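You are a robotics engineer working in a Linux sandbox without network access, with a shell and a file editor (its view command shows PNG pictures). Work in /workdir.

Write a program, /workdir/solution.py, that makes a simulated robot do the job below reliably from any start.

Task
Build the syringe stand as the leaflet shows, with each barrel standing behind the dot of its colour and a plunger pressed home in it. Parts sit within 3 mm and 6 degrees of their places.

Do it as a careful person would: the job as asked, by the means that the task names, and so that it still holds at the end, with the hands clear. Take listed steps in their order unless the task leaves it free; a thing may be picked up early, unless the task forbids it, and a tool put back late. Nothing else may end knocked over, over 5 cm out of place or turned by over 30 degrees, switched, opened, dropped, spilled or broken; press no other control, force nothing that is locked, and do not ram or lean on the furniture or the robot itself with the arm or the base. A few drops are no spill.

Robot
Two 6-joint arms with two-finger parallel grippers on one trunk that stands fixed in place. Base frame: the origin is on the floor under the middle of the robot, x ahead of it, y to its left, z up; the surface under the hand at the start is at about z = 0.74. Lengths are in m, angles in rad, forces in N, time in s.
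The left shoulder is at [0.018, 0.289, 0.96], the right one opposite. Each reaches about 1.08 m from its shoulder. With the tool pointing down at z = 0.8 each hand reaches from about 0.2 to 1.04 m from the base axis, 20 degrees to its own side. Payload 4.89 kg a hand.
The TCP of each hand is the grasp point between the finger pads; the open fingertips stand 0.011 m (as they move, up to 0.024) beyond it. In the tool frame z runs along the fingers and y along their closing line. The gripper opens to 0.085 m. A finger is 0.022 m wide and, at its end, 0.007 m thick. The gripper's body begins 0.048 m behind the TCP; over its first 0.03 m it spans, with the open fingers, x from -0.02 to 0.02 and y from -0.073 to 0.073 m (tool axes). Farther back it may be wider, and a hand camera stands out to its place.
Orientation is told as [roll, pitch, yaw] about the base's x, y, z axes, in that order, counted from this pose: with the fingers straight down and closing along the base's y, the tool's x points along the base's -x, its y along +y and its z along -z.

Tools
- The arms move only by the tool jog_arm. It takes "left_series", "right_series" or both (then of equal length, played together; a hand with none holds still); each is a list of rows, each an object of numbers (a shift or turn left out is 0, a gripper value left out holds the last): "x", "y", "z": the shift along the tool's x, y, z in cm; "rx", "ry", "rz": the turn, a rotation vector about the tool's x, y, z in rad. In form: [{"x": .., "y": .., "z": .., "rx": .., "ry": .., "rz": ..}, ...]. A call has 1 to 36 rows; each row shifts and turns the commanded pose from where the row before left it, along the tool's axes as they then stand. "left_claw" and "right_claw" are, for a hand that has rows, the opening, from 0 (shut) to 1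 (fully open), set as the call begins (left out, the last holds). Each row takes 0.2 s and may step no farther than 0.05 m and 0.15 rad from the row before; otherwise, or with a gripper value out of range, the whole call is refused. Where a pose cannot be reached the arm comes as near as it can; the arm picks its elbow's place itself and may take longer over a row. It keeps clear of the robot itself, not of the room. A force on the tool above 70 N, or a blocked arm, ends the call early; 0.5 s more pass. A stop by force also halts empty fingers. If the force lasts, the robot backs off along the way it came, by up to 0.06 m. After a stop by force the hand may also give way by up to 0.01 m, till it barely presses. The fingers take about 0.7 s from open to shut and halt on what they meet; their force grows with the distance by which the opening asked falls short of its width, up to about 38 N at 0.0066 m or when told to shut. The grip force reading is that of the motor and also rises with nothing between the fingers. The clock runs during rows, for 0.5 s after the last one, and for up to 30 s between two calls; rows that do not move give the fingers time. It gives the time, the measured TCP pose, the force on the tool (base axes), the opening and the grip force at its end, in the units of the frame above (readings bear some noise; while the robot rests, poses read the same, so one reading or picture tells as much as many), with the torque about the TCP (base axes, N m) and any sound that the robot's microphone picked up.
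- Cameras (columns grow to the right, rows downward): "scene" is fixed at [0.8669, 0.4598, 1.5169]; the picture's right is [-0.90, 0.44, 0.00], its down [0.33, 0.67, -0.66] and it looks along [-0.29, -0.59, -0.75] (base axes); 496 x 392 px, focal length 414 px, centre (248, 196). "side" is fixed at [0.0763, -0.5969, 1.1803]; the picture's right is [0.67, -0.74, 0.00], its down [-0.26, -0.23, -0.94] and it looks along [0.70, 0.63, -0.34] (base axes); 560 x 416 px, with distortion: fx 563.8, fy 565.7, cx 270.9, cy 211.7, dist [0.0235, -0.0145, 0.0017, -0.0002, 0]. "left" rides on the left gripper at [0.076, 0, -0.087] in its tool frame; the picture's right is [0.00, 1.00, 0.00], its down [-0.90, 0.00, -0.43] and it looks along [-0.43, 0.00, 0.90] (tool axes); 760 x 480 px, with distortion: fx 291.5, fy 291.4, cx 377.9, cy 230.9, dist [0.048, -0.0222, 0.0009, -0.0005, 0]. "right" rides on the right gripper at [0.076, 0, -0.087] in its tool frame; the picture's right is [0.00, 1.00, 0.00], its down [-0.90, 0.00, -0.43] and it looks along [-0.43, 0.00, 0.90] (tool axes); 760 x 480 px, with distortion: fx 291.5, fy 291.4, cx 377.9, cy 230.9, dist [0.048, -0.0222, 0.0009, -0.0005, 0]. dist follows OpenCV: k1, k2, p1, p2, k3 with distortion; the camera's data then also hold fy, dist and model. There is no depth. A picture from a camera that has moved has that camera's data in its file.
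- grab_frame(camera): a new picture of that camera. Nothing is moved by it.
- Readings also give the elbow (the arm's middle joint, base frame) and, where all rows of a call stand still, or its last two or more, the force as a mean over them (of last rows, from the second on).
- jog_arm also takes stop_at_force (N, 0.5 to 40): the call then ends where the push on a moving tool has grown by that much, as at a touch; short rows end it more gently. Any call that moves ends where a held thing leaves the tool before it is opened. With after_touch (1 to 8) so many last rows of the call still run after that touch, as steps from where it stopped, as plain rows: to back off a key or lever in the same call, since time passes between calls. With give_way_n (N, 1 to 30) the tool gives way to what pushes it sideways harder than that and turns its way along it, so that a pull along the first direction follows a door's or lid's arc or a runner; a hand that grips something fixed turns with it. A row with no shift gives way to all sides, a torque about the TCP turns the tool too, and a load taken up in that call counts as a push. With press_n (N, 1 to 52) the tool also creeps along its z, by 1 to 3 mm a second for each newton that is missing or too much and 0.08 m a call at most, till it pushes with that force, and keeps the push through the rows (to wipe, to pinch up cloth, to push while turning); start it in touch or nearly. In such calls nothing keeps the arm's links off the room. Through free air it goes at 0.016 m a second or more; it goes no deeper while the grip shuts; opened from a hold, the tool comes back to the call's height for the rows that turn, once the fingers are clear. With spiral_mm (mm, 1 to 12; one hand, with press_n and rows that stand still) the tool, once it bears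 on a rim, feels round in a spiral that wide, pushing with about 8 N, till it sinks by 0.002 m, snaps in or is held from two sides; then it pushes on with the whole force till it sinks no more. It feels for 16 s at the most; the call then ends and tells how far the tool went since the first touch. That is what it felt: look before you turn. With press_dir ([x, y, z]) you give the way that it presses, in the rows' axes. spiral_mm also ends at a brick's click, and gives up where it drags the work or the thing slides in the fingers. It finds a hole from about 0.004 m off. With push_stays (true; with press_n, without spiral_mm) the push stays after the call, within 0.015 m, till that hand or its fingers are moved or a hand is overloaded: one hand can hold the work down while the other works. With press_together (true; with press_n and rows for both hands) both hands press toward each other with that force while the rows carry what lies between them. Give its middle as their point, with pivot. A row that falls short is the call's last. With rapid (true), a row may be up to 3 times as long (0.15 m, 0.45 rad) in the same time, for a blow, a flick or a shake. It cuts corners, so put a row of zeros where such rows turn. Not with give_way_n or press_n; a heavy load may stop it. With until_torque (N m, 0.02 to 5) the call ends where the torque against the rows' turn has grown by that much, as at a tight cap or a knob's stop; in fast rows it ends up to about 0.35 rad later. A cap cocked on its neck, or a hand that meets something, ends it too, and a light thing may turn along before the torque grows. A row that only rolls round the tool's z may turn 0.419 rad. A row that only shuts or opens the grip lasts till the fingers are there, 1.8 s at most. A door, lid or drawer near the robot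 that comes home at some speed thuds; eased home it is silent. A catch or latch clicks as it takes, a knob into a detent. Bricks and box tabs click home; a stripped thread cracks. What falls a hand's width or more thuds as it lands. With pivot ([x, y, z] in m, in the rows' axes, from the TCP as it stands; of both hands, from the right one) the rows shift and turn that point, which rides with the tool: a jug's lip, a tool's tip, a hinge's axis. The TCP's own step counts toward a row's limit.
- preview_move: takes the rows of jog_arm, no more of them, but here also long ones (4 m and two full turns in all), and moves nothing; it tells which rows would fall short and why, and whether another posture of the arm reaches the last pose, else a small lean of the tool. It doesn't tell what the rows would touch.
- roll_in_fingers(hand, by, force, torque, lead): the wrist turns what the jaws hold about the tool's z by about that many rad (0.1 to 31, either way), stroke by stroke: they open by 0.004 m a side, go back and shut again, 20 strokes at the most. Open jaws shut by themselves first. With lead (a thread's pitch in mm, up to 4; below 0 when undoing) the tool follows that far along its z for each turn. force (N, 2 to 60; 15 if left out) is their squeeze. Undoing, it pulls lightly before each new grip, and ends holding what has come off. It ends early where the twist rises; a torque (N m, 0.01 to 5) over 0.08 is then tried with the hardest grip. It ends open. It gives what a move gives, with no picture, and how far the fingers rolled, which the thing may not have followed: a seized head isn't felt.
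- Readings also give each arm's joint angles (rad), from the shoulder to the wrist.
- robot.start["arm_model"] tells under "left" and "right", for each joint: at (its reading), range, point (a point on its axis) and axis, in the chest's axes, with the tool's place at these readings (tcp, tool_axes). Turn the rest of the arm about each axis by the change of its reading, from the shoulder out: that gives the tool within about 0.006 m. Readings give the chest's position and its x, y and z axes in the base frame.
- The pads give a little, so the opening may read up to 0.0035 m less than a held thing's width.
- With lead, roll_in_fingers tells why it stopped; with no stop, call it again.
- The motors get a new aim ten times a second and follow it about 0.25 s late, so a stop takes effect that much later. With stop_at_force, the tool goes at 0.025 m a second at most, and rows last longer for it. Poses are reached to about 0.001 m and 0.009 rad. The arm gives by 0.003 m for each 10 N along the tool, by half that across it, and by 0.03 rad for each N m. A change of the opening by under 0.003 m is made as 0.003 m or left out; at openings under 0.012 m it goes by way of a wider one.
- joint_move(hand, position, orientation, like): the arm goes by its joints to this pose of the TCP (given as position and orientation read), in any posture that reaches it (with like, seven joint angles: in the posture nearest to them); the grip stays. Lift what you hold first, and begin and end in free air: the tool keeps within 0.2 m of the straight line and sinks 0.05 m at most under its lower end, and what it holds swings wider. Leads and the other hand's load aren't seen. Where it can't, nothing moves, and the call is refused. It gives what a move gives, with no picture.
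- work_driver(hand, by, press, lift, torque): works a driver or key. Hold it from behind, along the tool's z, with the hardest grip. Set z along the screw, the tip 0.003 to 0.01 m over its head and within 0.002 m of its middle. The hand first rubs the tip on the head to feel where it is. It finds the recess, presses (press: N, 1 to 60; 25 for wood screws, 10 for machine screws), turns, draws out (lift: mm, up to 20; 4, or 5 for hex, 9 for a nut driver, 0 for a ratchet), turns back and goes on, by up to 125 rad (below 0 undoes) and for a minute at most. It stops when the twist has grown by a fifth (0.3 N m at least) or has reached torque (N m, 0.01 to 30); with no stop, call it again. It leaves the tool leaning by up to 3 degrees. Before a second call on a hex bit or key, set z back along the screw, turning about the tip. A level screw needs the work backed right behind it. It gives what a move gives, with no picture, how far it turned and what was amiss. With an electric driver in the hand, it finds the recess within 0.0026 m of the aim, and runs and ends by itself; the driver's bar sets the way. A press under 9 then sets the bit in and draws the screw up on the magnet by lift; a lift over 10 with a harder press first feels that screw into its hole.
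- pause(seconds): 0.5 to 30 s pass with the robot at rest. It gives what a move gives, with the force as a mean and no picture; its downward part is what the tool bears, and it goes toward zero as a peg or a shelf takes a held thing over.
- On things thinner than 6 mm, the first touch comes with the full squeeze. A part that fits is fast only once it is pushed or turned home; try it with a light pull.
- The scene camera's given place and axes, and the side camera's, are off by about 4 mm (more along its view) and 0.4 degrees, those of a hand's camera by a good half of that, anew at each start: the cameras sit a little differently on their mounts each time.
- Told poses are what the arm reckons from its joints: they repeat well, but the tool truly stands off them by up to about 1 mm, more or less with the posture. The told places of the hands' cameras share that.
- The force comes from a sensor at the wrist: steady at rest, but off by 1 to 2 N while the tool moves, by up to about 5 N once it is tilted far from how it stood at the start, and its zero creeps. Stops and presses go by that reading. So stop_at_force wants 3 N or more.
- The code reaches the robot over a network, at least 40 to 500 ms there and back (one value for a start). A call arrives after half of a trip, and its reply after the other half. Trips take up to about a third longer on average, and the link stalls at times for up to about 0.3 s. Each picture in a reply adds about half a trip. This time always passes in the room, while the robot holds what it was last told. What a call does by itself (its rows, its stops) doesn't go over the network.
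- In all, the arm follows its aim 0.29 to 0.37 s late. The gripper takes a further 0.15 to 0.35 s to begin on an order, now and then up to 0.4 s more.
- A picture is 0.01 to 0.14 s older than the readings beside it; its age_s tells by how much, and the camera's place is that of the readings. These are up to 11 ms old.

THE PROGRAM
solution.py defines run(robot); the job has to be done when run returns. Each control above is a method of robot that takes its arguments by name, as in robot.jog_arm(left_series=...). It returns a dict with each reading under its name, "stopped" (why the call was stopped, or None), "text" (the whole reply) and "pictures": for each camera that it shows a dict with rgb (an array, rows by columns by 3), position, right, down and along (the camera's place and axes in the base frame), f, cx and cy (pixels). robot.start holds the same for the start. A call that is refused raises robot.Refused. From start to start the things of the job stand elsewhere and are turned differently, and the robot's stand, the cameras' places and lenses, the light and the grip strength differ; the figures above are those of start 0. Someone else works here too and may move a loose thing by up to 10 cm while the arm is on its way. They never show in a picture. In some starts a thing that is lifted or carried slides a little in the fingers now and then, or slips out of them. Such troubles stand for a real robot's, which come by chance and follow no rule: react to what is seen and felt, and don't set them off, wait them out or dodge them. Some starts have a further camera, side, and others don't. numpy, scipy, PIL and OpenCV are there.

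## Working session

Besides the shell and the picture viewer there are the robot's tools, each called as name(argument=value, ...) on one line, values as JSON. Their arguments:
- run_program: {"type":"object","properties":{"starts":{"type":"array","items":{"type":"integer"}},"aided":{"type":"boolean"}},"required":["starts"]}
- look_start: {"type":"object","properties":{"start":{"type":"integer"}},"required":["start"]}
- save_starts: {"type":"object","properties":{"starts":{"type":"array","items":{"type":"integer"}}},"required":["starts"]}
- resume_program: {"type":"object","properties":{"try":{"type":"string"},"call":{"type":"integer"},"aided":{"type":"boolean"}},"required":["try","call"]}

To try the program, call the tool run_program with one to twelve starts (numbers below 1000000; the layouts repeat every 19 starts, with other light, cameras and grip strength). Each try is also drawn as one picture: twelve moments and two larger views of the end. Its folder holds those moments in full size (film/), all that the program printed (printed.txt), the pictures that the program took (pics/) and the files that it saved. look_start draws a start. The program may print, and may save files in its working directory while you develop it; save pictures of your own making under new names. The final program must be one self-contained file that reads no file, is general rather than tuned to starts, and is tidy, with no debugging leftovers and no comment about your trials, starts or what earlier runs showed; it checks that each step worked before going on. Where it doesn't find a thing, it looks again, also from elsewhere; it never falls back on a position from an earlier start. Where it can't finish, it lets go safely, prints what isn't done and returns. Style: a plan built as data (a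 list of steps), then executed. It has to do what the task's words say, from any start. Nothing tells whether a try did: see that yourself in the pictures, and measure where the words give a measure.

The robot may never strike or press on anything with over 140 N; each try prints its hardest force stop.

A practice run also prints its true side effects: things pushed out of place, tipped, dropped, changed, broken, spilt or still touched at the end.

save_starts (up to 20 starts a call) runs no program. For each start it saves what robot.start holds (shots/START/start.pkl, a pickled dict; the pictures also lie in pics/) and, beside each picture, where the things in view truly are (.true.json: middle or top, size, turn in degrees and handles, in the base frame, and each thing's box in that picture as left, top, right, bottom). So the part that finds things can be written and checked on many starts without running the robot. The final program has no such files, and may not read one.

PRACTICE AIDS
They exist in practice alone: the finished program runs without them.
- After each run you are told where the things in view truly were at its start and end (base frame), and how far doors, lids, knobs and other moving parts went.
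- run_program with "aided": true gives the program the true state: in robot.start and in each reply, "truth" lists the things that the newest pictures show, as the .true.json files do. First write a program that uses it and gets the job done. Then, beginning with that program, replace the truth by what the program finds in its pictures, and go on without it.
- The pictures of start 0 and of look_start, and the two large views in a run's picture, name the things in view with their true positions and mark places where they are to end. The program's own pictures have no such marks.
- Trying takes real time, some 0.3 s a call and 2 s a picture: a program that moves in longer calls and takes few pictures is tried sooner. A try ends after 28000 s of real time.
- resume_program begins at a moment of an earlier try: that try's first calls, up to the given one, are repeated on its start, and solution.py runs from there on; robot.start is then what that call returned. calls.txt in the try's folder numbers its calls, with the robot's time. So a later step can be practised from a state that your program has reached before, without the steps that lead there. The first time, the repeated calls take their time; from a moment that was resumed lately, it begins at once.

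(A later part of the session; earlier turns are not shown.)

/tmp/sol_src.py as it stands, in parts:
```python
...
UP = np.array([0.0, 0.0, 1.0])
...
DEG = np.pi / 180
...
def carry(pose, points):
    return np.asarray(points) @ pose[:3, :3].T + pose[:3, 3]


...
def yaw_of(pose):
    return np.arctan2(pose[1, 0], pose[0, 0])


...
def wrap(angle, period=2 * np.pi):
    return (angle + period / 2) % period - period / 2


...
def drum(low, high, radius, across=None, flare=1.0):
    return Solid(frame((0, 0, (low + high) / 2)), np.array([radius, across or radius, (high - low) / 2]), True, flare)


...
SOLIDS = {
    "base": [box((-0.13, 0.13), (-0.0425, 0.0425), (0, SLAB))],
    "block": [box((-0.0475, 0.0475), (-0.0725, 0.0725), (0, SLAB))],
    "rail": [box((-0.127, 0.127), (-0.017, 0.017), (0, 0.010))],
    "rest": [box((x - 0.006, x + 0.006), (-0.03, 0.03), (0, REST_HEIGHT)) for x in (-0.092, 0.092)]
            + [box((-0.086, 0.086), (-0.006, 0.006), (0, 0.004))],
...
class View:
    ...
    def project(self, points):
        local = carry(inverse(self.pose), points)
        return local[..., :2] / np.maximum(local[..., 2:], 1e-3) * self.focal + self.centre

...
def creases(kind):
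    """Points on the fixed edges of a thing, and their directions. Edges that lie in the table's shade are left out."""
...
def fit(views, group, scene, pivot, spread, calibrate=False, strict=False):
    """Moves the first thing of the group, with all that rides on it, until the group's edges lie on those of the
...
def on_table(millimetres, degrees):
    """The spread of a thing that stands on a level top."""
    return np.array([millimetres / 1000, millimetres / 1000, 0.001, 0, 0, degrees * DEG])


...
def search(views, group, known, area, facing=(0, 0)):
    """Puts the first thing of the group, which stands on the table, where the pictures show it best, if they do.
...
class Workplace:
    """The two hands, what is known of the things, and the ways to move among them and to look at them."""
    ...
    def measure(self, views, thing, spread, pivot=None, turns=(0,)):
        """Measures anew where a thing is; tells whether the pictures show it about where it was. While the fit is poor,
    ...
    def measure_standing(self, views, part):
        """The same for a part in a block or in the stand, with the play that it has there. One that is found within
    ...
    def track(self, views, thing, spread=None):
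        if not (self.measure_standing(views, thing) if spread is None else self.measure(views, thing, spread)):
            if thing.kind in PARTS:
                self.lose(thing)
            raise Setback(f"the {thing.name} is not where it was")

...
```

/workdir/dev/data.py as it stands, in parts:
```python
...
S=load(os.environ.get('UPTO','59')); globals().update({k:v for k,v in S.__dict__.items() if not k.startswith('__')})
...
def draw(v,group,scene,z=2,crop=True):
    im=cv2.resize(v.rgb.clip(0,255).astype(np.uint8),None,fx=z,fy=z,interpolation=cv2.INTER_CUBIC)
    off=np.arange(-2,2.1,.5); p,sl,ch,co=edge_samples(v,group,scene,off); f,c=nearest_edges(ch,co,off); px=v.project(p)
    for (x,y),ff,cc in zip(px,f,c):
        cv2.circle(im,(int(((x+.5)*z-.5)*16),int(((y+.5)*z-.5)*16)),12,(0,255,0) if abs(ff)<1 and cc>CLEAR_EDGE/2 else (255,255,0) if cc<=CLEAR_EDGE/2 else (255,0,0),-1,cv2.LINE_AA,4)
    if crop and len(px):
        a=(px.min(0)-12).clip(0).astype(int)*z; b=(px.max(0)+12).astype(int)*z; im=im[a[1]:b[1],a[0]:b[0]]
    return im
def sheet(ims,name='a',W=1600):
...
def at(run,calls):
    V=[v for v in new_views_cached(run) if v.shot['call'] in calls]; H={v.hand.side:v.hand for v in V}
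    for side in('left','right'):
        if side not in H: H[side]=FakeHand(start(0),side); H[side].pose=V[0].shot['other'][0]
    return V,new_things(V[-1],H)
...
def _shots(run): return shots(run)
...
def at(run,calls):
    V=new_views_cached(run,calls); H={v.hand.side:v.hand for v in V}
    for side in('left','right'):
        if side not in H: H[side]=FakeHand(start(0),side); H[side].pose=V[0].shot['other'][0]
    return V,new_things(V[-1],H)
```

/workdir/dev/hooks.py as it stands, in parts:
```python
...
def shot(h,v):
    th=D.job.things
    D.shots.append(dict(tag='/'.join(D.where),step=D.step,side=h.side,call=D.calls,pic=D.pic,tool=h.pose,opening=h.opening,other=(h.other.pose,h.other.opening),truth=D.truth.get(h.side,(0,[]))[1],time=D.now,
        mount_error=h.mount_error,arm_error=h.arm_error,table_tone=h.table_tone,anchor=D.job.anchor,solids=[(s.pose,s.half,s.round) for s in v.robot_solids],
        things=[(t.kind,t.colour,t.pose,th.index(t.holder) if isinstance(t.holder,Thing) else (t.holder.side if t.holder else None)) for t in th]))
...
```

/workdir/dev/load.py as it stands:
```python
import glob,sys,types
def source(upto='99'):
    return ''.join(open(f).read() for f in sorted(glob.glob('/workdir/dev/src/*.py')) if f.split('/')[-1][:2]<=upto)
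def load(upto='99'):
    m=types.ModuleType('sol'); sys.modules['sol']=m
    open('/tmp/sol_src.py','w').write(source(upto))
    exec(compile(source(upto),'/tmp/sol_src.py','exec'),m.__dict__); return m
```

run_program(starts=[3008,3010,3011,3012,3013,3014,3015,3016,3017,3018,3020,3022], aided=true)

```text
start 3008: the program ran to its end; ended at 983 s after 386 calls; force stops 0; side effects: none; picture: runs/041_start3008/film.png
truly, at the start (base frame, m): syringe stand base middle [0.668, -0.072, 0.758], turned 90.0 degrees; stand post middle [0.588, 0.169, 0.797], turned -103.0 degrees; stand post middle [0.6, -0.351, 0.797], turned -71.0 degrees; stand rail middle [0.509, -0.057, 0.757], turned -84.0 degrees; syringe barrel middle [0.659, -0.356, 0.805], turned 19.0 degrees; syringe barrel middle [0.695, 0.17, 0.805], turned -103.0 degrees; syringe barrel middle [0.689, -0.293, 0.805], turned -71.0 degrees; syringe barrel middle [0.635, 0.133, 0.805], turned -13.0 degrees; syringe plunger middle [0.706, -0.34, 0.794], turned -71.0 degrees; syringe plunger middle [0.684, 0.122, 0.794], turned -103.0 degrees; syringe plunger middle [0.642, -0.309, 0.794], turned -71.0 degrees; syringe plunger middle [0.646, 0.181, 0.794], turned -103.0 degrees; drying block middle [0.649, -0.334, 0.758], turned -71.0 degrees; drying block middle [0.639, 0.157, 0.758], turned -103.0 degrees; rail rest middle [0.509, -0.057, 0.746], turned -84.0 degrees
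truly, at the end (base frame, m): syringe stand base middle [0.668, -0.072, 0.758], turned 90.0 degrees; stand post middle [0.659, 0.04, 0.797], turned -105.0 degrees; stand post middle [0.658, -0.184, 0.797], turned -61.0 degrees; stand rail middle [0.658, -0.072, 0.823], turned -90.0 degrees; syringe barrel middle [0.658, -0.141, 0.805], turned 90.0 degrees; syringe barrel middle [0.658, -0.095, 0.805], turned -90.0 degrees; syringe barrel middle [0.658, -0.049, 0.805], turned -91.0 degrees; syringe barrel middle [0.658, -0.003, 0.805], turned -89.0 degrees; syringe plunger middle [0.658, -0.141, 0.83], turned -59.0 degrees; syringe plunger middle [0.658, -0.003, 0.83], turned -112.0 degrees; syringe plunger middle [0.658, -0.095, 0.83], turned -74.0 degrees; syringe plunger middle [0.658, -0.049, 0.83], turned -116.0 degrees; drying block middle [0.649, -0.334, 0.758], turned -71.0 degrees; drying block middle [0.639, 0.158, 0.758], turned -103.0 degrees
The stand is built.
VERDICT True po0.3 po1.0 ra0.0 ba0.5/0 ba0.5/0 ba0.5/-1 ba0.5/1 pl0.2 pl0.2 pl0.2 pl0.2

start 3010: the program ran to its end; ended at 1001 s after 385 calls; force stops 0; side effects: none; picture: runs/041_start3010/film.png
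truly, at the start (base frame, m): syringe stand base middle [0.658, 0.07, 0.758], turned -81.0 degrees; stand post middle [0.621, 0.293, 0.797], turned -98.0 degrees; stand post middle [0.551, -0.238, 0.797], turned -66.0 degrees; stand rail middle [0.53, 0.061, 0.757], turned -83.0 degrees; syringe barrel middle [0.611, -0.239, 0.805], turned 24.0 degrees; syringe barrel middle [0.728, 0.303, 0.805], turned -98.0 degrees; syringe barrel middle [0.636, -0.173, 0.805], turned -66.0 degrees; syringe barrel middle [0.671, 0.26, 0.805], turned -8.0 degrees; syringe plunger middle [0.656, -0.218, 0.794], turned -66.0 degrees; syringe plunger middle [0.721, 0.253, 0.794], turned -98.0 degrees; syringe plunger middle [0.59, -0.193, 0.794], turned -66.0 degrees; syringe plunger middle [0.678, 0.31, 0.794], turned -98.0 degrees; drying block middle [0.599, -0.217, 0.758], turned -66.0 degrees; drying block middle [0.673, 0.285, 0.758], turned -98.0 degrees; rail rest middle [0.53, 0.061, 0.746], turned -83.0 degrees
truly, at the end (base frame, m): syringe stand base middle [0.658, 0.07, 0.758], turned -81.0 degrees; stand post middle [0.65, 0.182, 0.797], turned -97.0 degrees; stand post middle [0.685, -0.039, 0.797], turned -51.0 degrees; stand rail middle [0.668, 0.072, 0.823], turned -81.0 degrees; syringe barrel middle [0.656, 0.139, 0.805], turned 100.0 degrees; syringe barrel middle [0.664, 0.094, 0.805], turned -82.0 degrees; syringe barrel middle [0.671, 0.049, 0.805], turned -80.0 degrees; syringe barrel middle [0.679, 0.003, 0.805], turned -82.0 degrees; syringe plunger middle [0.679, 0.003, 0.83], turned -30.0 degrees; syringe plunger middle [0.656, 0.139, 0.83], turned -104.0 degrees; syringe plunger middle [0.671, 0.049, 0.83], turned -58.0 degrees; syringe plunger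 middle [0.664, 0.094, 0.83], turned -153.0 degrees; drying block middle [0.599, -0.217, 0.758], turned -66.0 degrees; drying block middle [0.673, 0.285, 0.758], turned -98.0 degrees
The stand is built.
VERDICT True po0.5 po0.5 ra0.5 ba1.4/1 ba0.6/-1 ba0.7/1 ba0.7/-1 pl1.3 pl0.5 pl0.6 pl0.6

start 3011: the program ran to its end; ended at 858 s after 354 calls; force stops 0; side effects: none; picture: runs/041_start3011/film.png
truly, at the start (base frame, m): syringe stand base middle [0.89, -0.096, 0.758], turned 88.0 degrees; stand post middle [0.739, 0.142, 0.797], turned -78.0 degrees; stand post middle [0.731, -0.364, 0.797], turned -56.0 degrees; stand rail middle [0.742, -0.054, 0.757], turned -69.0 degrees; syringe barrel middle [0.79, -0.355, 0.805], turned 34.0 degrees; syringe barrel middle [0.835, 0.187, 0.805], turned -78.0 degrees; syringe barrel middle [0.804, -0.286, 0.805], turned -56.0 degrees; syringe barrel middle [0.796, 0.128, 0.805], turned 12.0 degrees; syringe plunger middle [0.831, -0.327, 0.794], turned -56.0 degrees; syringe plunger middle [0.845, 0.138, 0.794], turned -78.0 degrees; syringe plunger middle [0.762, -0.314, 0.794], turned -56.0 degrees; syringe plunger middle [0.786, 0.177, 0.794], turned -78.0 degrees; drying block middle [0.789, 0.152, 0.758], turned -78.0 degrees; drying block middle [0.774, -0.336, 0.758], turned -56.0 degrees; rail rest middle [0.742, -0.054, 0.746], turned -69.0 degrees
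truly, at the end (base frame, m): syringe stand base middle [0.89, -0.096, 0.758], turned 88.0 degrees; stand post middle [0.883, 0.016, 0.797], turned -77.0 degrees; stand post middle [0.877, -0.208, 0.797], turned -46.0 degrees; stand rail middle [0.88, -0.096, 0.823], turned 88.0 degrees; syringe barrel middle [0.878, -0.165, 0.805], turned 90.0 degrees; syringe barrel middle [0.879, -0.119, 0.805], turned -90.0 degrees; syringe barrel middle [0.881, -0.073, 0.805], turned -92.0 degrees; syringe barrel middle [0.882, -0.027, 0.805], turned -92.0 degrees; syringe plunger middle [0.878, -0.165, 0.83], turned -57.0 degrees; syringe plunger middle [0.882, -0.027, 0.83], turned -69.0 degrees; syringe plunger middle [0.879, -0.119, 0.83], turned -67.0 degrees; syringe plunger middle [0.881, -0.073, 0.83], turned -65.0 degrees
The stand is built.
VERDICT True po1.0 po1.0 ra0.3 ba0.8/2 ba0.7/2 ba0.6/0 ba0.7/0 pl0.6 pl0.5 pl0.5 pl0.6

start 3012: the program ran to its end; ended at 909 s after 346 calls; force stops 0; side effects: none; picture: runs/041_start3012/film.png
truly, at the start (base frame, m): syringe stand base middle [0.771, -0.027, 0.758], turned -89.0 degrees; stand post middle [0.771, 0.216, 0.797], turned -81.0 degrees; stand post middle [0.671, -0.28, 0.797], turned -92.0 degrees; stand rail middle [0.645, 0.048, 0.757], turned -88.0 degrees; syringe barrel middle [0.724, -0.307, 0.805], turned -2.0 degrees; syringe barrel middle [0.869, 0.258, 0.805], turned -81.0 degrees; syringe barrel middle [0.776, -0.258, 0.805], turned -92.0 degrees; syringe barrel middle [0.828, 0.2, 0.805], turned 9.0 degrees; syringe plunger middle [0.774, -0.308, 0.794], turned -92.0 degrees; syringe plunger middle [0.877, 0.208, 0.794], turned -81.0 degrees; syringe plunger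 middle [0.726, -0.257, 0.794], turned -92.0 degrees; syringe plunger middle [0.82, 0.249, 0.794], turned -81.0 degrees; drying block middle [0.723, -0.282, 0.758], turned -92.0 degrees; rail rest middle [0.645, 0.048, 0.746], turned -88.0 degrees; drying block middle [0.822, 0.224, 0.758], turned -81.0 degrees
truly, at the end (base frame, m): syringe stand base middle [0.772, -0.027, 0.758], turned -89.0 degrees; stand post middle [0.779, 0.085, 0.797], turned -89.0 degrees; stand post middle [0.784, -0.139, 0.797], turned -89.0 degrees; stand rail middle [0.782, -0.027, 0.823], turned -89.0 degrees; syringe barrel middle [0.78, 0.042, 0.805], turned 92.0 degrees; syringe barrel middle [0.781, -0.004, 0.805], turned -87.0 degrees; syringe barrel middle [0.782, -0.05, 0.805], turned -91.0 degrees; syringe barrel middle [0.783, -0.096, 0.805], turned -86.0 degrees; syringe plunger middle [0.783, -0.096, 0.83], turned -54.0 degrees; syringe plunger middle [0.78, 0.042, 0.83], turned -55.0 degrees; syringe plunger middle [0.782, -0.05, 0.83], turned -103.0 degrees; syringe plunger middle [0.781, -0.004, 0.83], turned -73.0 degrees
The stand is built.
VERDICT True po1.1 po0.3 ra0.2 ba1.0/1 ba0.8/2 ba0.7/-2 ba0.6/3 pl0.8 pl0.7 pl0.5 pl0.4

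start 3013: the program ran to its end; ended at 843 s after 342 calls; force stops 0; side effects: none; picture: runs/041_start3013/film.png
truly, at the start (base frame, m): syringe stand base middle [0.874, -0.035, 0.758], turned -89.0 degrees; stand post middle [0.784, 0.208, 0.797], turned -106.0 degrees; stand post middle [0.74, -0.257, 0.797], turned -112.0 degrees; stand rail middle [0.669, -0.004, 0.757], turned -75.0 degrees; syringe barrel middle [0.781, -0.3, 0.805], turned -22.0 degrees; syringe barrel middle [0.891, 0.205, 0.805], turned -106.0 degrees; syringe barrel middle [0.846, -0.273, 0.805], turned -112.0 degrees; syringe barrel middle [0.829, 0.17, 0.805], turned -16.0 degrees; syringe plunger middle [0.827, -0.319, 0.794], turned -112.0 degrees; syringe plunger middle [0.877, 0.156, 0.794], turned -106.0 degrees; syringe plunger middle [0.799, -0.254, 0.794], turned -112.0 degrees; syringe plunger middle [0.842, 0.218, 0.794], turned -106.0 degrees; drying block middle [0.788, -0.277, 0.758], turned -112.0 degrees; drying block middle [0.834, 0.194, 0.758], turned -106.0 degrees; rail rest middle [0.669, -0.004, 0.746], turned -75.0 degrees
truly, at the end (base frame, m): syringe stand base middle [0.875, -0.035, 0.758], turned -89.0 degrees; stand post middle [0.882, 0.078, 0.797], turned -88.0 degrees; stand post middle [0.887, -0.147, 0.797], turned -121.0 degrees; stand rail middle [0.884, -0.034, 0.823], turned -89.0 degrees; syringe barrel middle [0.883, 0.034, 0.805], turned -90.0 degrees; syringe barrel middle [0.884, -0.012, 0.805], turned -89.0 degrees; syringe barrel middle [0.885, -0.057, 0.805], turned -90.0 degrees; syringe barrel middle [0.886, -0.103, 0.805], turned -90.0 degrees; syringe plunger middle [0.886, -0.103, 0.83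], turned -108.0 degrees; syringe plunger middle [0.883, 0.034, 0.83], turned -98.0 degrees; syringe plunger middle [0.885, -0.057, 0.83], turned -74.0 degrees; syringe plunger middle [0.884, -0.012, 0.83], turned -126.0 degrees
The stand is built.
VERDICT True po1.4 po0.3 ra1.3 ba1.0/-1 ba0.8/0 ba1.0/-1 ba1.0/-1 pl0.8 pl0.7 pl0.9 pl0.9

start 3014: the program ran to its end; ended at 888 s after 361 calls; force stops 0; side effects: none; picture: runs/041_start3014/film.png
truly, at the start (base frame, m): syringe stand base middle [0.921, 0.019, 0.758], turned -84.0 degrees; stand post middle [0.822, 0.278, 0.797], turned -97.0 degrees; stand post middle [0.819, -0.25, 0.797], turned -92.0 degrees; stand rail middle [0.767, -0.036, 0.757], turned -62.0 degrees; syringe barrel middle [0.872, -0.276, 0.805], turned -2.0 degrees; syringe barrel middle [0.928, 0.29, 0.805], turned -97.0 degrees; syringe barrel middle [0.923, -0.228, 0.805], turned -92.0 degrees; syringe barrel middle [0.872, 0.246, 0.805], turned -7.0 degrees; syringe plunger middle [0.922, -0.278, 0.794], turned -92.0 degrees; syringe plunger middle [0.922, 0.24, 0.794], turned -97.0 degrees; syringe plunger middle [0.874, -0.226, 0.794], turned -92.0 degrees; syringe plunger middle [0.879, 0.296, 0.794], turned -97.0 degrees; drying block middle [0.874, 0.271, 0.758], turned -97.0 degrees; rail rest middle [0.767, -0.036, 0.746], turned -62.0 degrees
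truly, at the end (base frame, m): syringe stand base middle [0.921, 0.019, 0.758], turned -84.0 degrees; stand post middle [0.919, 0.131, 0.797], turned -99.0 degrees; stand post middle [0.942, -0.091, 0.797], turned -84.0 degrees; stand rail middle [0.93, 0.02, 0.823], turned -84.0 degrees; syringe barrel middle [0.923, 0.089, 0.805], turned -81.0 degrees; syringe barrel middle [0.928, 0.043, 0.805], turned -78.0 degrees; syringe barrel middle [0.933, -0.002, 0.805], turned -84.0 degrees; syringe barrel middle [0.938, -0.048, 0.805], turned -84.0 degrees; syringe plunger middle [0.938, -0.048, 0.83], turned -113.0 degrees; syringe plunger middle [0.923, 0.089, 0.83], turned -91.0 degrees; syringe plunger middle [0.933, -0.002, 0.83], turned -104.0 degrees; syringe plunger middle [0.928, 0.043, 0.83], turned -109.0 degrees
The stand is built.
VERDICT False po0.6 po0.8 ra0.9 ba0.9/3 ba0.7/6 ba1.0/0 ba0.8/0 pl0.8 pl0.6 pl0.9 pl0.6

start 3015: the program ran to its end; ended at 902 s after 374 calls; force stops 0; side effects: none; picture: runs/041_start3015/film.png
truly, at the start (base frame, m): syringe stand base middle [0.906, 0.068, 0.758], turned -64.0 degrees; stand post middle [0.805, 0.33, 0.797], turned -119.0 degrees; stand post middle [0.818, -0.157, 0.797], turned -91.0 degrees; stand rail middle [0.716, 0.047, 0.757], turned -98.0 degrees; syringe barrel middle [0.871, -0.183, 0.805], turned -1.0 degrees; syringe barrel middle [0.908, 0.301, 0.805], turned -119.0 degrees; syringe barrel middle [0.922, -0.133, 0.805], turned -91.0 degrees; syringe barrel middle [0.84, 0.282, 0.805], turned -29.0 degrees; syringe plunger middle [0.921, -0.183, 0.794], turned -91.0 degrees; syringe plunger middle [0.884, 0.257, 0.794], turned -119.0 degrees; syringe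 plunger middle [0.872, -0.133, 0.794], turned -91.0 degrees; syringe plunger middle [0.865, 0.325, 0.794], turned -119.0 degrees; rail rest middle [0.716, 0.047, 0.746], turned -98.0 degrees; drying block middle [0.851, 0.304, 0.758], turned -119.0 degrees; drying block middle [0.87, -0.158, 0.758], turned -91.0 degrees
truly, at the end (base frame, m): syringe stand base middle [0.906, 0.068, 0.758], turned -64.0 degrees; stand post middle [0.865, 0.173, 0.797], turned -124.0 degrees; stand post middle [0.964, -0.028, 0.797], turned -64.0 degrees; stand rail middle [0.915, 0.072, 0.823], turned -64.0 degrees; syringe barrel middle [0.884, 0.134, 0.805], turned -61.0 degrees; syringe barrel middle [0.905, 0.093, 0.805], turned -63.0 degrees; syringe barrel middle [0.925, 0.052, 0.805], turned -61.0 degrees; syringe barrel middle [0.946, 0.01, 0.805], turned -66.0 degrees; syringe plunger middle [0.946, 0.01, 0.83], turned -98.0 degrees; syringe plunger middle [0.884, 0.134, 0.83], turned -125.0 degrees; syringe plunger middle [0.925, 0.052, 0.83], turned -92.0 degrees; syringe plunger middle [0.905, 0.093, 0.83], turned -123.0 degrees
The stand is built.
VERDICT True po0.9 po0.4 ra0.4 ba1.0/3 ba0.5/1 ba0.6/3 ba1.0/-2 pl0.9 pl0.3 pl0.4 pl0.9

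start 3016: the program ran to its end; ended at 952 s after 377 calls; force stops 0; side effects: none; picture: runs/041_start3016/film.png
truly, at the start (base frame, m): syringe stand base middle [0.788, 0.1, 0.758], turned -93.0 degrees; stand post middle [0.637, 0.366, 0.797], turned -94.0 degrees; stand post middle [0.707, -0.122, 0.797], turned -91.0 degrees; stand rail middle [0.636, 0.09, 0.757], turned -113.0 degrees; syringe barrel middle [0.76, -0.148, 0.805], turned -1.0 degrees; syringe barrel middle [0.742, 0.384, 0.805], turned -94.0 degrees; syringe barrel middle [0.811, -0.099, 0.805], turned -91.0 degrees; syringe barrel middle [0.689, 0.338, 0.805], turned -4.0 degrees; syringe plunger middle [0.81, -0.149, 0.794], turned -91.0 degrees; syringe plunger middle [0.739, 0.334, 0.794], turned -94.0 degrees; syringe plunger middle [0.761, -0.098, 0.794], turned -91.0 degrees; syringe plunger middle [0.692, 0.388, 0.794], turned -94.0 degrees; drying block middle [0.688, 0.363, 0.758], turned -94.0 degrees; drying block middle [0.759, -0.123, 0.758], turned -91.0 degrees; rail rest middle [0.636, 0.09, 0.746], turned -113.0 degrees
truly, at the end (base frame, m): syringe stand base middle [0.788, 0.1, 0.758], turned -93.0 degrees; stand post middle [0.803, 0.212, 0.797], turned -81.0 degrees; stand post middle [0.793, -0.012, 0.797], turned -77.0 degrees; stand rail middle [0.798, 0.1, 0.823], turned 87.0 degrees; syringe barrel middle [0.802, 0.169, 0.805], turned 89.0 degrees; syringe barrel middle [0.799, 0.123, 0.805], turned -95.0 degrees; syringe barrel middle [0.797, 0.077, 0.805], turned -92.0 degrees; syringe barrel middle [0.795, 0.031, 0.805], turned -92.0 degrees; syringe plunger middle [0.795, 0.031, 0.83], turned -97.0 degrees; syringe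 plunger middle [0.802, 0.169, 0.83], turned -117.0 degrees; syringe plunger middle [0.797, 0.077, 0.83], turned -119.0 degrees; syringe plunger middle [0.799, 0.123, 0.83], turned -114.0 degrees; drying block middle [0.688, 0.363, 0.758], turned -94.0 degrees
The stand is built.
VERDICT True po1.1 po1.0 ra0.5 ba0.9/2 ba0.8/-2 ba0.7/1 ba0.9/1 pl0.8 pl0.6 pl0.6 pl0.8

start 3017: the program ran to its end; ended at 895 s after 355 calls; force stops 0; side effects: none; picture: runs/041_start3017/film.png
truly, at the start (base frame, m): syringe stand base middle [0.678, 0.041, 0.758], turned -88.0 degrees; stand post middle [0.56, 0.278, 0.797], turned -66.0 degrees; stand post middle [0.576, -0.182, 0.797], turned -82.0 degrees; stand rail middle [0.509, 0.059, 0.757], turned -77.0 degrees; syringe barrel middle [0.632, -0.2, 0.805], turned 8.0 degrees; syringe barrel middle [0.645, 0.343, 0.805], turned -66.0 degrees; syringe barrel middle [0.675, -0.143, 0.805], turned -82.0 degrees; syringe barrel middle [0.619, 0.277, 0.805], turned 24.0 degrees; syringe plunger middle [0.682, -0.193, 0.794], turned -82.0 degrees; syringe plunger middle [0.665, 0.298, 0.794], turned -66.0 degrees; syringe plunger middle [0.626, -0.15, 0.794], turned -82.0 degrees; syringe plunger middle [0.599, 0.323, 0.794], turned -66.0 degrees; drying block middle [0.627, -0.175, 0.758], turned -82.0 degrees; drying block middle [0.607, 0.299, 0.758], turned -66.0 degrees; rail rest middle [0.509, 0.059, 0.746], turned -77.0 degrees; syringe leaflet middle [0.934, 0.12, 0.873], turned -100.0 degrees
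truly, at the end (base frame, m): syringe stand base middle [0.676, 0.042, 0.758], turned -90.0 degrees; stand post middle [0.685, 0.154, 0.797], turned -89.0 degrees; stand post middle [0.686, -0.069, 0.797], turned -105.0 degrees; stand rail middle [0.686, 0.043, 0.823], turned -90.0 degrees; syringe barrel middle [0.686, 0.111, 0.805], turned 92.0 degrees; syringe barrel middle [0.685, 0.065, 0.805], turned -92.0 degrees; syringe barrel middle [0.686, 0.02, 0.805], turned -87.0 degrees; syringe barrel middle [0.686, -0.026, 0.805], turned -89.0 degrees; syringe plunger middle [0.686, -0.026, 0.83], turned -73.0 degrees; syringe plunger middle [0.686, 0.111, 0.83], turned -64.0 degrees; syringe plunger middle [0.686, 0.02, 0.83], turned -76.0 degrees; syringe plunger middle [0.685, 0.065, 0.83], turned -103.0 degrees; drying block middle [0.607, 0.299, 0.758], turned -66.0 degrees; drying block middle [0.627, -0.175, 0.758], turned -82.0 degrees
The stand is built.
VERDICT True po1.0 po1.0 ra1.0 ba0.5/2 ba1.1/-2 ba1.1/3 ba1.1/1 pl0.2 pl1.0 pl1.0 pl1.0

start 3018: the program ran to its end; ended at 1072 s after 374 calls; force stops 0; side effects: none; picture: runs/041_start3018/film.png
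truly, at the start (base frame, m): syringe stand base middle [0.732, -0.03, 0.758], turned 105.0 degrees; stand post middle [0.629, 0.171, 0.797], turned -82.0 degrees; stand post middle [0.569, -0.28, 0.797], turned -98.0 degrees; stand rail middle [0.565, -0.041, 0.757], turned -102.0 degrees; syringe barrel middle [0.619, -0.312, 0.805], turned -8.0 degrees; syringe barrel middle [0.729, 0.21, 0.805], turned -82.0 degrees; syringe barrel middle [0.675, -0.27, 0.805], turned -98.0 degrees; syringe barrel middle [0.686, 0.154, 0.805], turned 8.0 degrees; syringe plunger middle [0.668, -0.32, 0.794], turned -98.0 degrees; syringe plunger middle [0.736, 0.16, 0.794], turned -82.0 degrees; syringe plunger middle [0.626, -0.263, 0.794], turned -98.0 degrees; syringe plunger middle [0.68, 0.203, 0.794], turned -82.0 degrees; drying block middle [0.681, 0.178, 0.758], turned -82.0 degrees; drying block middle [0.62, -0.287, 0.758], turned -98.0 degrees; rail rest middle [0.565, -0.041, 0.746], turned -102.0 degrees
truly, at the end (base frame, m): syringe stand base middle [0.732, -0.03, 0.758], turned 105.0 degrees; stand post middle [0.693, 0.075, 0.797], turned -75.0 degrees; stand post middle [0.753, -0.141, 0.797], turned -90.0 degrees; stand rail middle [0.723, -0.033, 0.823], turned -74.0 degrees; syringe barrel middle [0.741, -0.099, 0.805], turned -73.0 degrees; syringe barrel middle [0.729, -0.055, 0.805], turned -75.0 degrees; syringe barrel middle [0.716, -0.01, 0.805], turned -74.0 degrees; syringe barrel middle [0.704, 0.034, 0.805], turned -77.0 degrees; syringe plunger middle [0.741, -0.099, 0.83], turned -72.0 degrees; syringe plunger middle [0.704, 0.034, 0.83], turned -92.0 degrees; syringe plunger middle [0.729, -0.055, 0.83], turned -66.0 degrees; syringe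 plunger middle [0.716, -0.01, 0.83], turned -92.0 degrees; drying block middle [0.621, -0.287, 0.758], turned -98.0 degrees
The stand is built.
VERDICT True po1.7 po0.7 ra0.8 ba1.0/2 ba0.9/0 ba0.7/1 ba0.7/-2 pl0.9 pl0.8 pl0.6 pl0.5

start 3020: the program ran to its end; ended at 916 s after 373 calls; force stops 0; side effects: none; picture: runs/041_start3020/film.png
truly, at the start (base frame, m): syringe stand base middle [0.745, -0.05, 0.758], turned 114.0 degrees; stand post middle [0.618, 0.241, 0.797], turned -111.0 degrees; stand post middle [0.65, -0.326, 0.797], turned -94.0 degrees; stand rail middle [0.567, -0.083, 0.757], turned -76.0 degrees; syringe barrel middle [0.702, -0.354, 0.805], turned -4.0 degrees; syringe barrel middle [0.724, 0.227, 0.805], turned -111.0 degrees; syringe barrel middle [0.756, -0.308, 0.805], turned -94.0 degrees; syringe barrel middle [0.659, 0.198, 0.805], turned -21.0 degrees; syringe plunger middle [0.752, -0.358, 0.794], turned -94.0 degrees; syringe plunger middle [0.706, 0.181, 0.794], turned -111.0 degrees; syringe plunger middle [0.706, -0.304, 0.794], turned -94.0 degrees; syringe plunger middle [0.677, 0.245, 0.794], turned -111.0 degrees; drying block middle [0.666, 0.222, 0.758], turned -111.0 degrees; rail rest middle [0.567, -0.083, 0.746], turned -76.0 degrees; drying block middle [0.702, -0.329, 0.758], turned -94.0 degrees
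truly, at the end (base frame, m): syringe stand base middle [0.745, -0.05, 0.758], turned 114.0 degrees; stand post middle [0.69, 0.048, 0.797], turned -111.0 degrees; stand post middle [0.781, -0.157, 0.797], turned -81.0 degrees; stand rail middle [0.735, -0.054, 0.823], turned -66.0 degrees; syringe barrel middle [0.763, -0.117, 0.805], turned -67.0 degrees; syringe barrel middle [0.745, -0.076, 0.805], turned -66.0 degrees; syringe barrel middle [0.726, -0.033, 0.805], turned -65.0 degrees; syringe barrel middle [0.707, 0.009, 0.805], turned -67.0 degrees; syringe plunger middle [0.763, -0.117, 0.83], turned -78.0 degrees; syringe plunger middle [0.707, 0.009, 0.83], turned -134.0 degrees; syringe plunger middle [0.745, -0.076, 0.83], turned -82.0 degrees; syringe plunger middle [0.726, -0.033, 0.83], turned -142.0 degrees; drying block middle [0.667, 0.224, 0.758], turned -110.0 degrees; drying block middle [0.702, -0.329, 0.758], turned -94.0 degrees
The stand is built.
VERDICT True po0.8 po0.5 ra0.9 ba1.1/-1 ba1.1/0 ba0.7/1 ba0.9/-1 pl1.0 pl1.0 pl0.6 pl0.8

start 3022: the program ran to its end; ended at 793 s after 341 calls; force stops 0; side effects: none; picture: runs/041_start3022/film.png
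truly, at the start (base frame, m): syringe stand base middle [0.819, 0.071, 0.758], turned -73.0 degrees; stand post middle [0.683, 0.337, 0.797], turned -96.0 degrees; stand post middle [0.737, -0.172, 0.797], turned -76.0 degrees; stand rail middle [0.622, 0.051, 0.757], turned -105.0 degrees; syringe barrel middle [0.795, -0.182, 0.805], turned 14.0 degrees; syringe barrel middle [0.789, 0.351, 0.805], turned -96.0 degrees; syringe barrel middle [0.831, -0.122, 0.805], turned -76.0 degrees; syringe barrel middle [0.734, 0.306, 0.805], turned -6.0 degrees; syringe plunger middle [0.844, -0.17, 0.794], turned -76.0 degrees; syringe plunger middle [0.784, 0.301, 0.794], turned -96.0 degrees; syringe plunger middle [0.783, -0.134, 0.794], turned -76.0 degrees; syringe plunger middle [0.739, 0.356, 0.794], turned -96.0 degrees; drying block middle [0.735, 0.331, 0.758], turned -96.0 degrees; drying block middle [0.787, -0.159, 0.758], turned -76.0 degrees; rail rest middle [0.622, 0.051, 0.746], turned -105.0 degrees
truly, at the end (base frame, m): syringe stand base middle [0.819, 0.071, 0.758], turned -73.0 degrees; stand post middle [0.795, 0.181, 0.797], turned -103.0 degrees; stand post middle [0.861, -0.033, 0.797], turned -88.0 degrees; stand rail middle [0.828, 0.074, 0.823], turned -73.0 degrees; syringe barrel middle [0.807, 0.14, 0.805], turned 109.0 degrees; syringe barrel middle [0.821, 0.096, 0.805], turned -70.0 degrees; syringe barrel middle [0.835, 0.052, 0.805], turned -74.0 degrees; syringe barrel middle [0.849, 0.009, 0.805], turned -74.0 degrees; syringe plunger middle [0.849, 0.009, 0.83], turned -62.0 degrees; syringe plunger middle [0.807, 0.14, 0.83], turned -106.0 degrees; syringe plunger middle [0.835, 0.052, 0.83], turned -57.0 degrees; syringe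 plunger middle [0.821, 0.096, 0.83], turned -96.0 degrees
The stand is built.
VERDICT True po0.9 po0.4 ra0.6 ba1.5/2 ba1.0/3 ba0.6/-1 ba1.2/-1 pl1.4 pl0.9 pl0.4 pl1.1
```

```bash
cd /workdir; grep -n 'barrel\|== insp\|== squa' runs/041_start3014/log.txt | grep 'skew\|== insp\|== squ' | cut -c1-160 | tail -32; python - <<'E'
import glob,re,numpy as np
E=[];F=[]
for f in sorted(glob.glob('/workdir/runs/0[34][1789]*/log.txt')):
    L=open(f).read().split('\n'); idx=[i for i,l in enumerate(L) if '== inspect' in l]
    if len(idx)<2: continue
    for nth,i in ((0,idx[0]),(1,idx[-1])):
        for l in L[i+1:i+14]:
            if '==' in l: break
            m=re.search(r'track (\w+) (\w+) barrel q ([\d.]+).*dyaw (\S+).*skew (\S+)',l)
            if m: (E,F)[nth].append((float(m[4]),float(m[3]),f.split('/')[-2],m[2],float(m[5])))
for X in (E,F):
    d=np.array([x[0] for x in X]); print(len(d),'mean %.2f sd %.2f'%(d.mean(),d.std()),sorted(X,key=lambda x:-abs(x[0]))[:8])
E
```

```text
88: 334.8 130     track rl red barrel q 0.85 c 0.67 err  -0.6   0.6  -0.4 rel   0.4  -0.2  -0.4 dyaw -0.9 lean 0.7/0 skew -2.9 
117: 411.9 164     track lr blue barrel q 0.84 c 0.82 err  -0.5  -0.4  -0.8 rel   0.2  -1.0  -0.5 dyaw -1.8 lean 0.3/0 skew -1.6 
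136: 471.6 188     track rl green barrel q 0.79 c 0.83 err  -0.7   1.2  -0.3 rel  -0.1   0.1  -0.0 dyaw -1.0 lean 0.5/0 skew -1.9 
155: 532.1 212     track lr yellow barrel q 0.88 c 0.83 err  -0.7  -0.0  -0.6 rel   0.5  -1.0  -0.3 dyaw 1.7 lean 0.2/0 skew 5.9 
156: 532.1 212 == inspect the base 0.0
158: 548.7 218     track ll red barrel q 0.91 c 0.72 err  -0.4  -0.1  -0.5 rel   0.7  -1.1  -0.2 dyaw -2.3 lean 0.5/0 skew -4.2 
159: 548.7 218     track ll green barrel q 0.88 c 0.82 err  -1.1   1.8  -0.4 rel  -0.1   0.7  -0.2 dyaw 0.2 lean 0.9/0 skew -0.6 
160: 548.7 218     track ll blue barrel q 0.95 c 0.73 err  -1.0   0.4  -0.6 rel   0.1  -0.6  -0.4 dyaw 1.1 lean 0.6/0 skew 1.2 
161: 548.7 218     track ll yellow barrel q 0.87 c 0.95 err  -1.0  -0.2  -0.1 rel   0.1  -1.2   0.2 dyaw -1.8 lean 0.5/0 skew 2.4 
162: 548.7 218 == square the red barrel -0.069
166: 558.6 223     track ll red barrel q 0.89 c 0.74 err   0.1   0.8   0.3 rel   1.2  -0.4   0.4 dyaw -1.5 lean 1.7/0 skew -3.3 
168: 569.9 228 == square the red barrel -0.069
170: 582.4 233     track ll red barrel q 0.83 c 0.72 err  -1.1   0.1  -0.4 rel  -0.0  -1.0  -0.6 dyaw -1.9 lean 0.7/0 skew -0.9 
171: 582.4 233     track ll green barrel q 0.90 c 0.74 err  -1.0   2.0  -0.1 rel  -0.0   0.9  -0.3 dyaw 2.1 lean 0.9/0 skew 1.1 
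172: 582.4 233     track ll blue barrel q 0.94 c 0.71 err  -0.7   0.7  -0.2 rel   0.3  -0.4  -0.4 dyaw 2.1 lean 0.7/0 skew 2.2 
173: 582.4 233     track ll yellow barrel q 0.90 c 0.95 err  -1.1  -0.1   0.1 rel  -0.1  -1.2  -0.1 dyaw -2.2 lean 0.6/0 skew 1.9 
174: 582.4 233 == square the blue barrel 0.069
175: 582.4 233 == square the green barrel 0.023
176: 582.4 233 == square the yellow barrel -0.023
187: 620.0 247     track rl green barrel q 0.79 c 0.83 err  -0.9   1.6  -0.2 rel  -0.1   0.9   0.1 dyaw 0.6 lean 0.9/0 skew -0.3 
206: 667.7 268     track rl blue barrel q 0.83 c 0.72 err  -0.9   1.3  -1.1 rel   0.0  -0.1  -0.8 dyaw 5.0 lean 0.6/0 skew 5.1 
225: 727.6 292     track lr yellow barrel q 0.88 c 0.94 err  -1.0   0.2  -0.1 rel   0.0  -1.0   0.1 dyaw -0.4 lean 0.9/0 skew 3.7 
244: 772.3 313     track lr red barrel q 0.53 c 0.33 err  -0.8   0.2  -0.8 rel   0.0  -1.0  -0.4 dyaw -4.8 lean 0.7/0 skew -3.7 
269: 868.5 351 == inspect the base 0.0
271: 879.2 356     track ll red barrel q 0.88 c 0.88 err  -0.5  -0.2  -0.4 rel   0.8  -1.2  -0.1 dyaw -2.4 lean 0.8/0 skew 0.7 
272: 879.2 356     track ll green barrel q 0.87 c 0.88 err  -1.1   1.3  -0.5 rel   0.1   0.3  -0.2 dyaw 1.7 lean 0.8/0 skew 1.8 
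275: 879.2 356     track ll blue barrel q 0.92 c 0.84 err  -1.0   1.2  -0.7 rel   0.2   0.2  -0.4 dyaw 1.7 lean 0.7/0 skew 1.8 
276: 879.2 356     track ll yellow barrel q 0.83 c 0.89 err  -1.0  -0.0  -0.3 rel   0.2  -1.1  -0.0 dyaw -2.9 lean 0.7/0 skew 3.2 
279: 879.2 356 == square the red barrel -0.069
280: 879.2 356 == square the blue barrel 0.069
281: 879.2 356 == square the green barrel 0.023
282: 879.2 356 == square the yellow barrel -0.023
116 mean -0.21 sd 0.98 [(2.8, 0.86, '041_start3008', 'yellow', -4.0), (-2.4, 0.9, '038_start1014', 'yellow', 3.2), (-2.3, 0.91, '041_start3014', 'red', -4.2), (-2.2, 0.88, '038_start1014', 'red', 2.4), (2.0, 0.9, '037_start1035', 'blue', 12.6), (-2.0, 0.91, '041_start3015', 'yellow', 5.0), (-1.9, 0.83, '038_start1020', 'yellow', -3.0), (-1.9, 0.84, '041_start3018', 'yellow', 7.5)]
116 mean -0.19 sd 1.16 [(-3.2, 0.81, '038_start1014', 'yellow', 5.3), (-2.9, 0.83, '041_start3014', 'yellow', 3.2), (2.7, 0.92, '037_start606', 'green', -1.2), (-2.4, 0.88, '041_start3014', 'red', 0.7), (-2.3, 0.88, '041_start3015', 'yellow', -1.3), (-2.2, 0.84, '037_start1035', 'red', -1.4), (-2.2, 0.82, '038_start3004', 'yellow', -3.6), (-2.2, 0.86, '041_start3011', 'red', -0.4)]
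```

```bash
cd /workdir/dev; python - <<'E'
import os; os.environ['UPTO']='99'
from data import *
import data
ims=[]
for run,c in (('041_start3014',356),('038_start1014',None)):
    sh=data._shots(run); cs=[s['call'] for s in sh if 'inspect' in s['tag']][-2:]
    V,th=at(run,cs); W=Workplace.__new__(Workplace); W.things=th; W.base=th[0]; W.track(V,th[0],on_table(4,1.5))
    B=[t for t in th if t.kind=='barrel']
    for b in B: W.measure_standing(V,b)
    for v in V:
        print(run,v.shot['call'],np.round(v.eye-B[0].middle,3))
        for b in B:
            z=8; im=draw(v,[b],th,z,False); x,y=(v.project(carry(b.pose,.114*UP))*z).astype(int); ims.append(np.ascontiguousarray(im[y-170:y+170,x-190:x+190]))
sheet(ims,W=1520)
E
```

```text
041_start3014 354 [-0.118 -0.1    0.176]
041_start3014 356 [-0.105  0.018  0.194]
038_start1014 366 [-0.117  0.024  0.176]
038_start1014 368 [-0.077  0.128  0.196]
```

View /workdir/view/a.png

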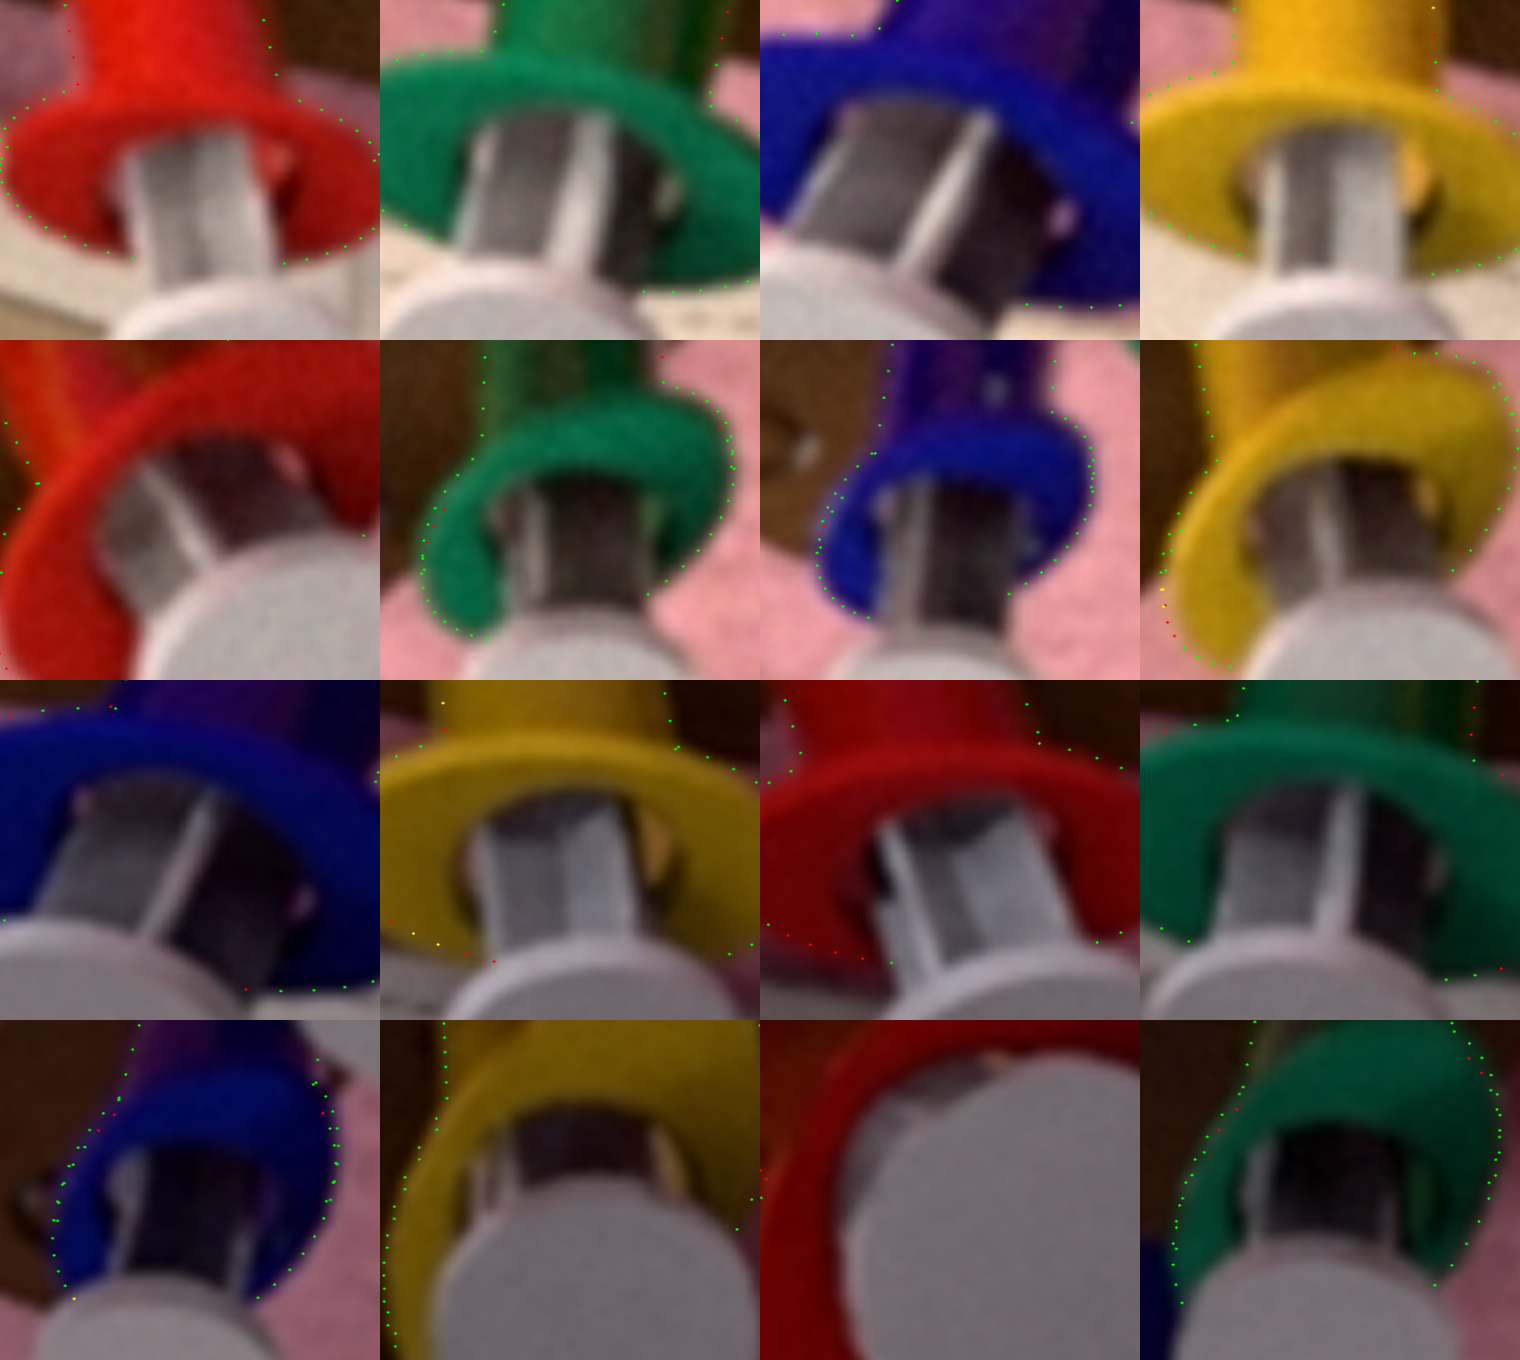

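```bash
cd /workdir/dev; cat > t_flange.py <<'E'
import os,glob; os.environ['UPTO']='99'
from data import *
import data
def collect():
    out=[]
    for d in sorted(glob.glob('/workdir/runs/0[34][178]_*/log.txt')):
        run=d.split('/')[-2]; sh=data._shots(run); I=[s for s in sh if s['tag'].startswith('inspect')]
        for pair in (I[:2],I[-2:]) if len(I)>=4 else ():
            out.append((run,pair))
    pickle.dump(out,open('/tmp/insp.pkl','wb'))
if not os.path.exists('/tmp/insp.pkl'): collect()
DATA=pickle.load(open('/tmp/insp.pkl','rb')); SETS=[]
for run,pair in DATA:
    data._shots=lambda r:pair
    V,th=at(run,[s['call'] for s in pair]); W=Workplace.__new__(Workplace); W.things=th; W.base=th[0]; W.measure(V,th[0],on_table(4,1.5))
    T=[u for s in pair for u in s['truth'] if u['name']=='syringe barrel']
    B=[(b,b.place,min(T,key=lambda u:np.linalg.norm(u['centre']-b.middle))['yaw']) for b in th if b.kind=='barrel']
    SETS.append((run,V,W,B))
def trial(name,f=lambda W,V,b:W.measure_standing(V,b),step=1):
    E=[];Q=[]
    for run,V,W,B in SETS[::step]:
        for b,p,y in B:
            b.place=p; f(W,V,b); E.append(wrap(yaw_of(b.pose)-y*DEG,np.pi)/DEG); Q.append(fit(V,[b],W.things,b.pose,np.full(6,1e-6)))
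    E=np.array(E); print(name,len(E),'mean %.2f sd %.2f p95 %.1f max %.1f q %.3f'%(E.mean(),E.std(),np.percentile(abs(E),95),abs(E).max(),np.mean(Q)),flush=True); return E
def flange(a,b,z0=.1133,z1=.1152,r=.0081):
    S.SOLIDS['barrel'][3]=drum(z0,z1,a,b); S.SOLIDS['barrel'][2]=drum(.030,z0,r); S.creases.cache_clear()
if __name__=='__main__':
    k=int(sys.argv[1])
    for args in [(.0168,.0104),(.0164,.0104),(.0168,.0100),(.0164,.0100),(.0160,.0100),(.0164,.0096),(.0168,.0096),(.0164,.0100,.1133,.1148),(.0164,.0100,.1128,.1148),(.0164,.0100,.1133,.1152,.0078)][k::2]:
        flange(*args); trial(args)
E
python -c "import t_flange" ; (time python t_flange.py 0 > /tmp/f0.txt 2>&1 &  python t_flange.py 1 > /tmp/f1.txt 2>&1; wait); cat /tmp/f0.txt /tmp/f1.txt
```

```text
Still running in the background as job /tmp/bash_jobs.1000/29bdc1d2be3e (pid 11752).
```

```bash
cat /tmp/f0.txt /tmp/f1.txt; free -m; ps aux --sort=-%cpu | head -4 | cut -c1-150
```

```text
(0.0168, 0.0104) 232 mean -0.20 sd 1.07 p95 2.1 max 3.2 q 0.888
(0.0168, 0.01) 232 mean -0.22 sd 1.84 p95 3.2 max 5.1 q 0.820
(0.016, 0.01) 232 mean -0.76 sd 4.36 p95 6.6 max 9.3 q 0.702
(0.0164, 0.0104) 232 mean -0.27 sd 2.15 p95 3.7 max 7.1 q 0.812
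(0.0164, 0.01) 232 mean -0.37 sd 3.24 p95 5.2 max 6.2 q 0.759
(0.0164, 0.0096) 232 mean -0.48 sd 4.28 p95 6.6 max 16.5 q 0.721
               total        used        free      shared  buff/cache   available
Mem:            3984        2728        1230          13         287        1255
Swap:              0           0           0
USER       PID %CPU %MEM    VSZ   RSS TTY      STAT START   TIME COMMAND
```

```bash
cd /workdir/dev; kill -- -$(cat /tmp/bash_jobs.1000/29bdc1d2be3e/pid); sed -i 's/for args in \[.*\]\[k::2\]:/for args in eval(sys.argv[2])[k::2]:/' t_flange.py; A='[(.0170,.0104),(.0170,.0107),(.0172,.0107),(.0172,.0110),(.0174,.0110),(.0170,.0110),(.0170,.0107,.1130,.1155),(.0170,.0107,.1133,.1152,.0084)]'; export OMP_NUM_THREADS=1; (timeout 560 python t_flange.py 0 "$A" > /tmp/f0.txt 2>&1 &  timeout 560 python t_flange.py 1 "$A" > /tmp/f1.txt 2>&1; wait); cat /tmp/f0.txt /tmp/f1.txt
```

```text
(0.017, 0.0104) 232 mean -0.29 sd 0.88 p95 1.7 max 3.1 q 0.891
(0.0172, 0.0107) 232 mean 0.02 sd 1.73 p95 3.2 max 4.9 q 0.865
(0.0174, 0.011) 232 mean 0.50 sd 3.40 p95 5.4 max 13.0 q 0.789
(0.017, 0.0107, 0.113, 0.1155) 232 mean 0.08 sd 1.59 p95 3.2 max 5.0 q 0.880
(0.017, 0.0107) 232 mean -0.13 sd 1.27 p95 2.7 max 3.7 q 0.897
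(0.0172, 0.011) 232 mean 0.44 sd 2.76 p95 5.0 max 9.8 q 0.836
(0.017, 0.011) 232 mean 0.19 sd 2.00 p95 4.0 max 5.2 q 0.873
(0.017, 0.0107, 0.1133, 0.1152, 0.0084) 232 mean 0.06 sd 1.30 p95 2.7 max 3.5 q 0.920
```

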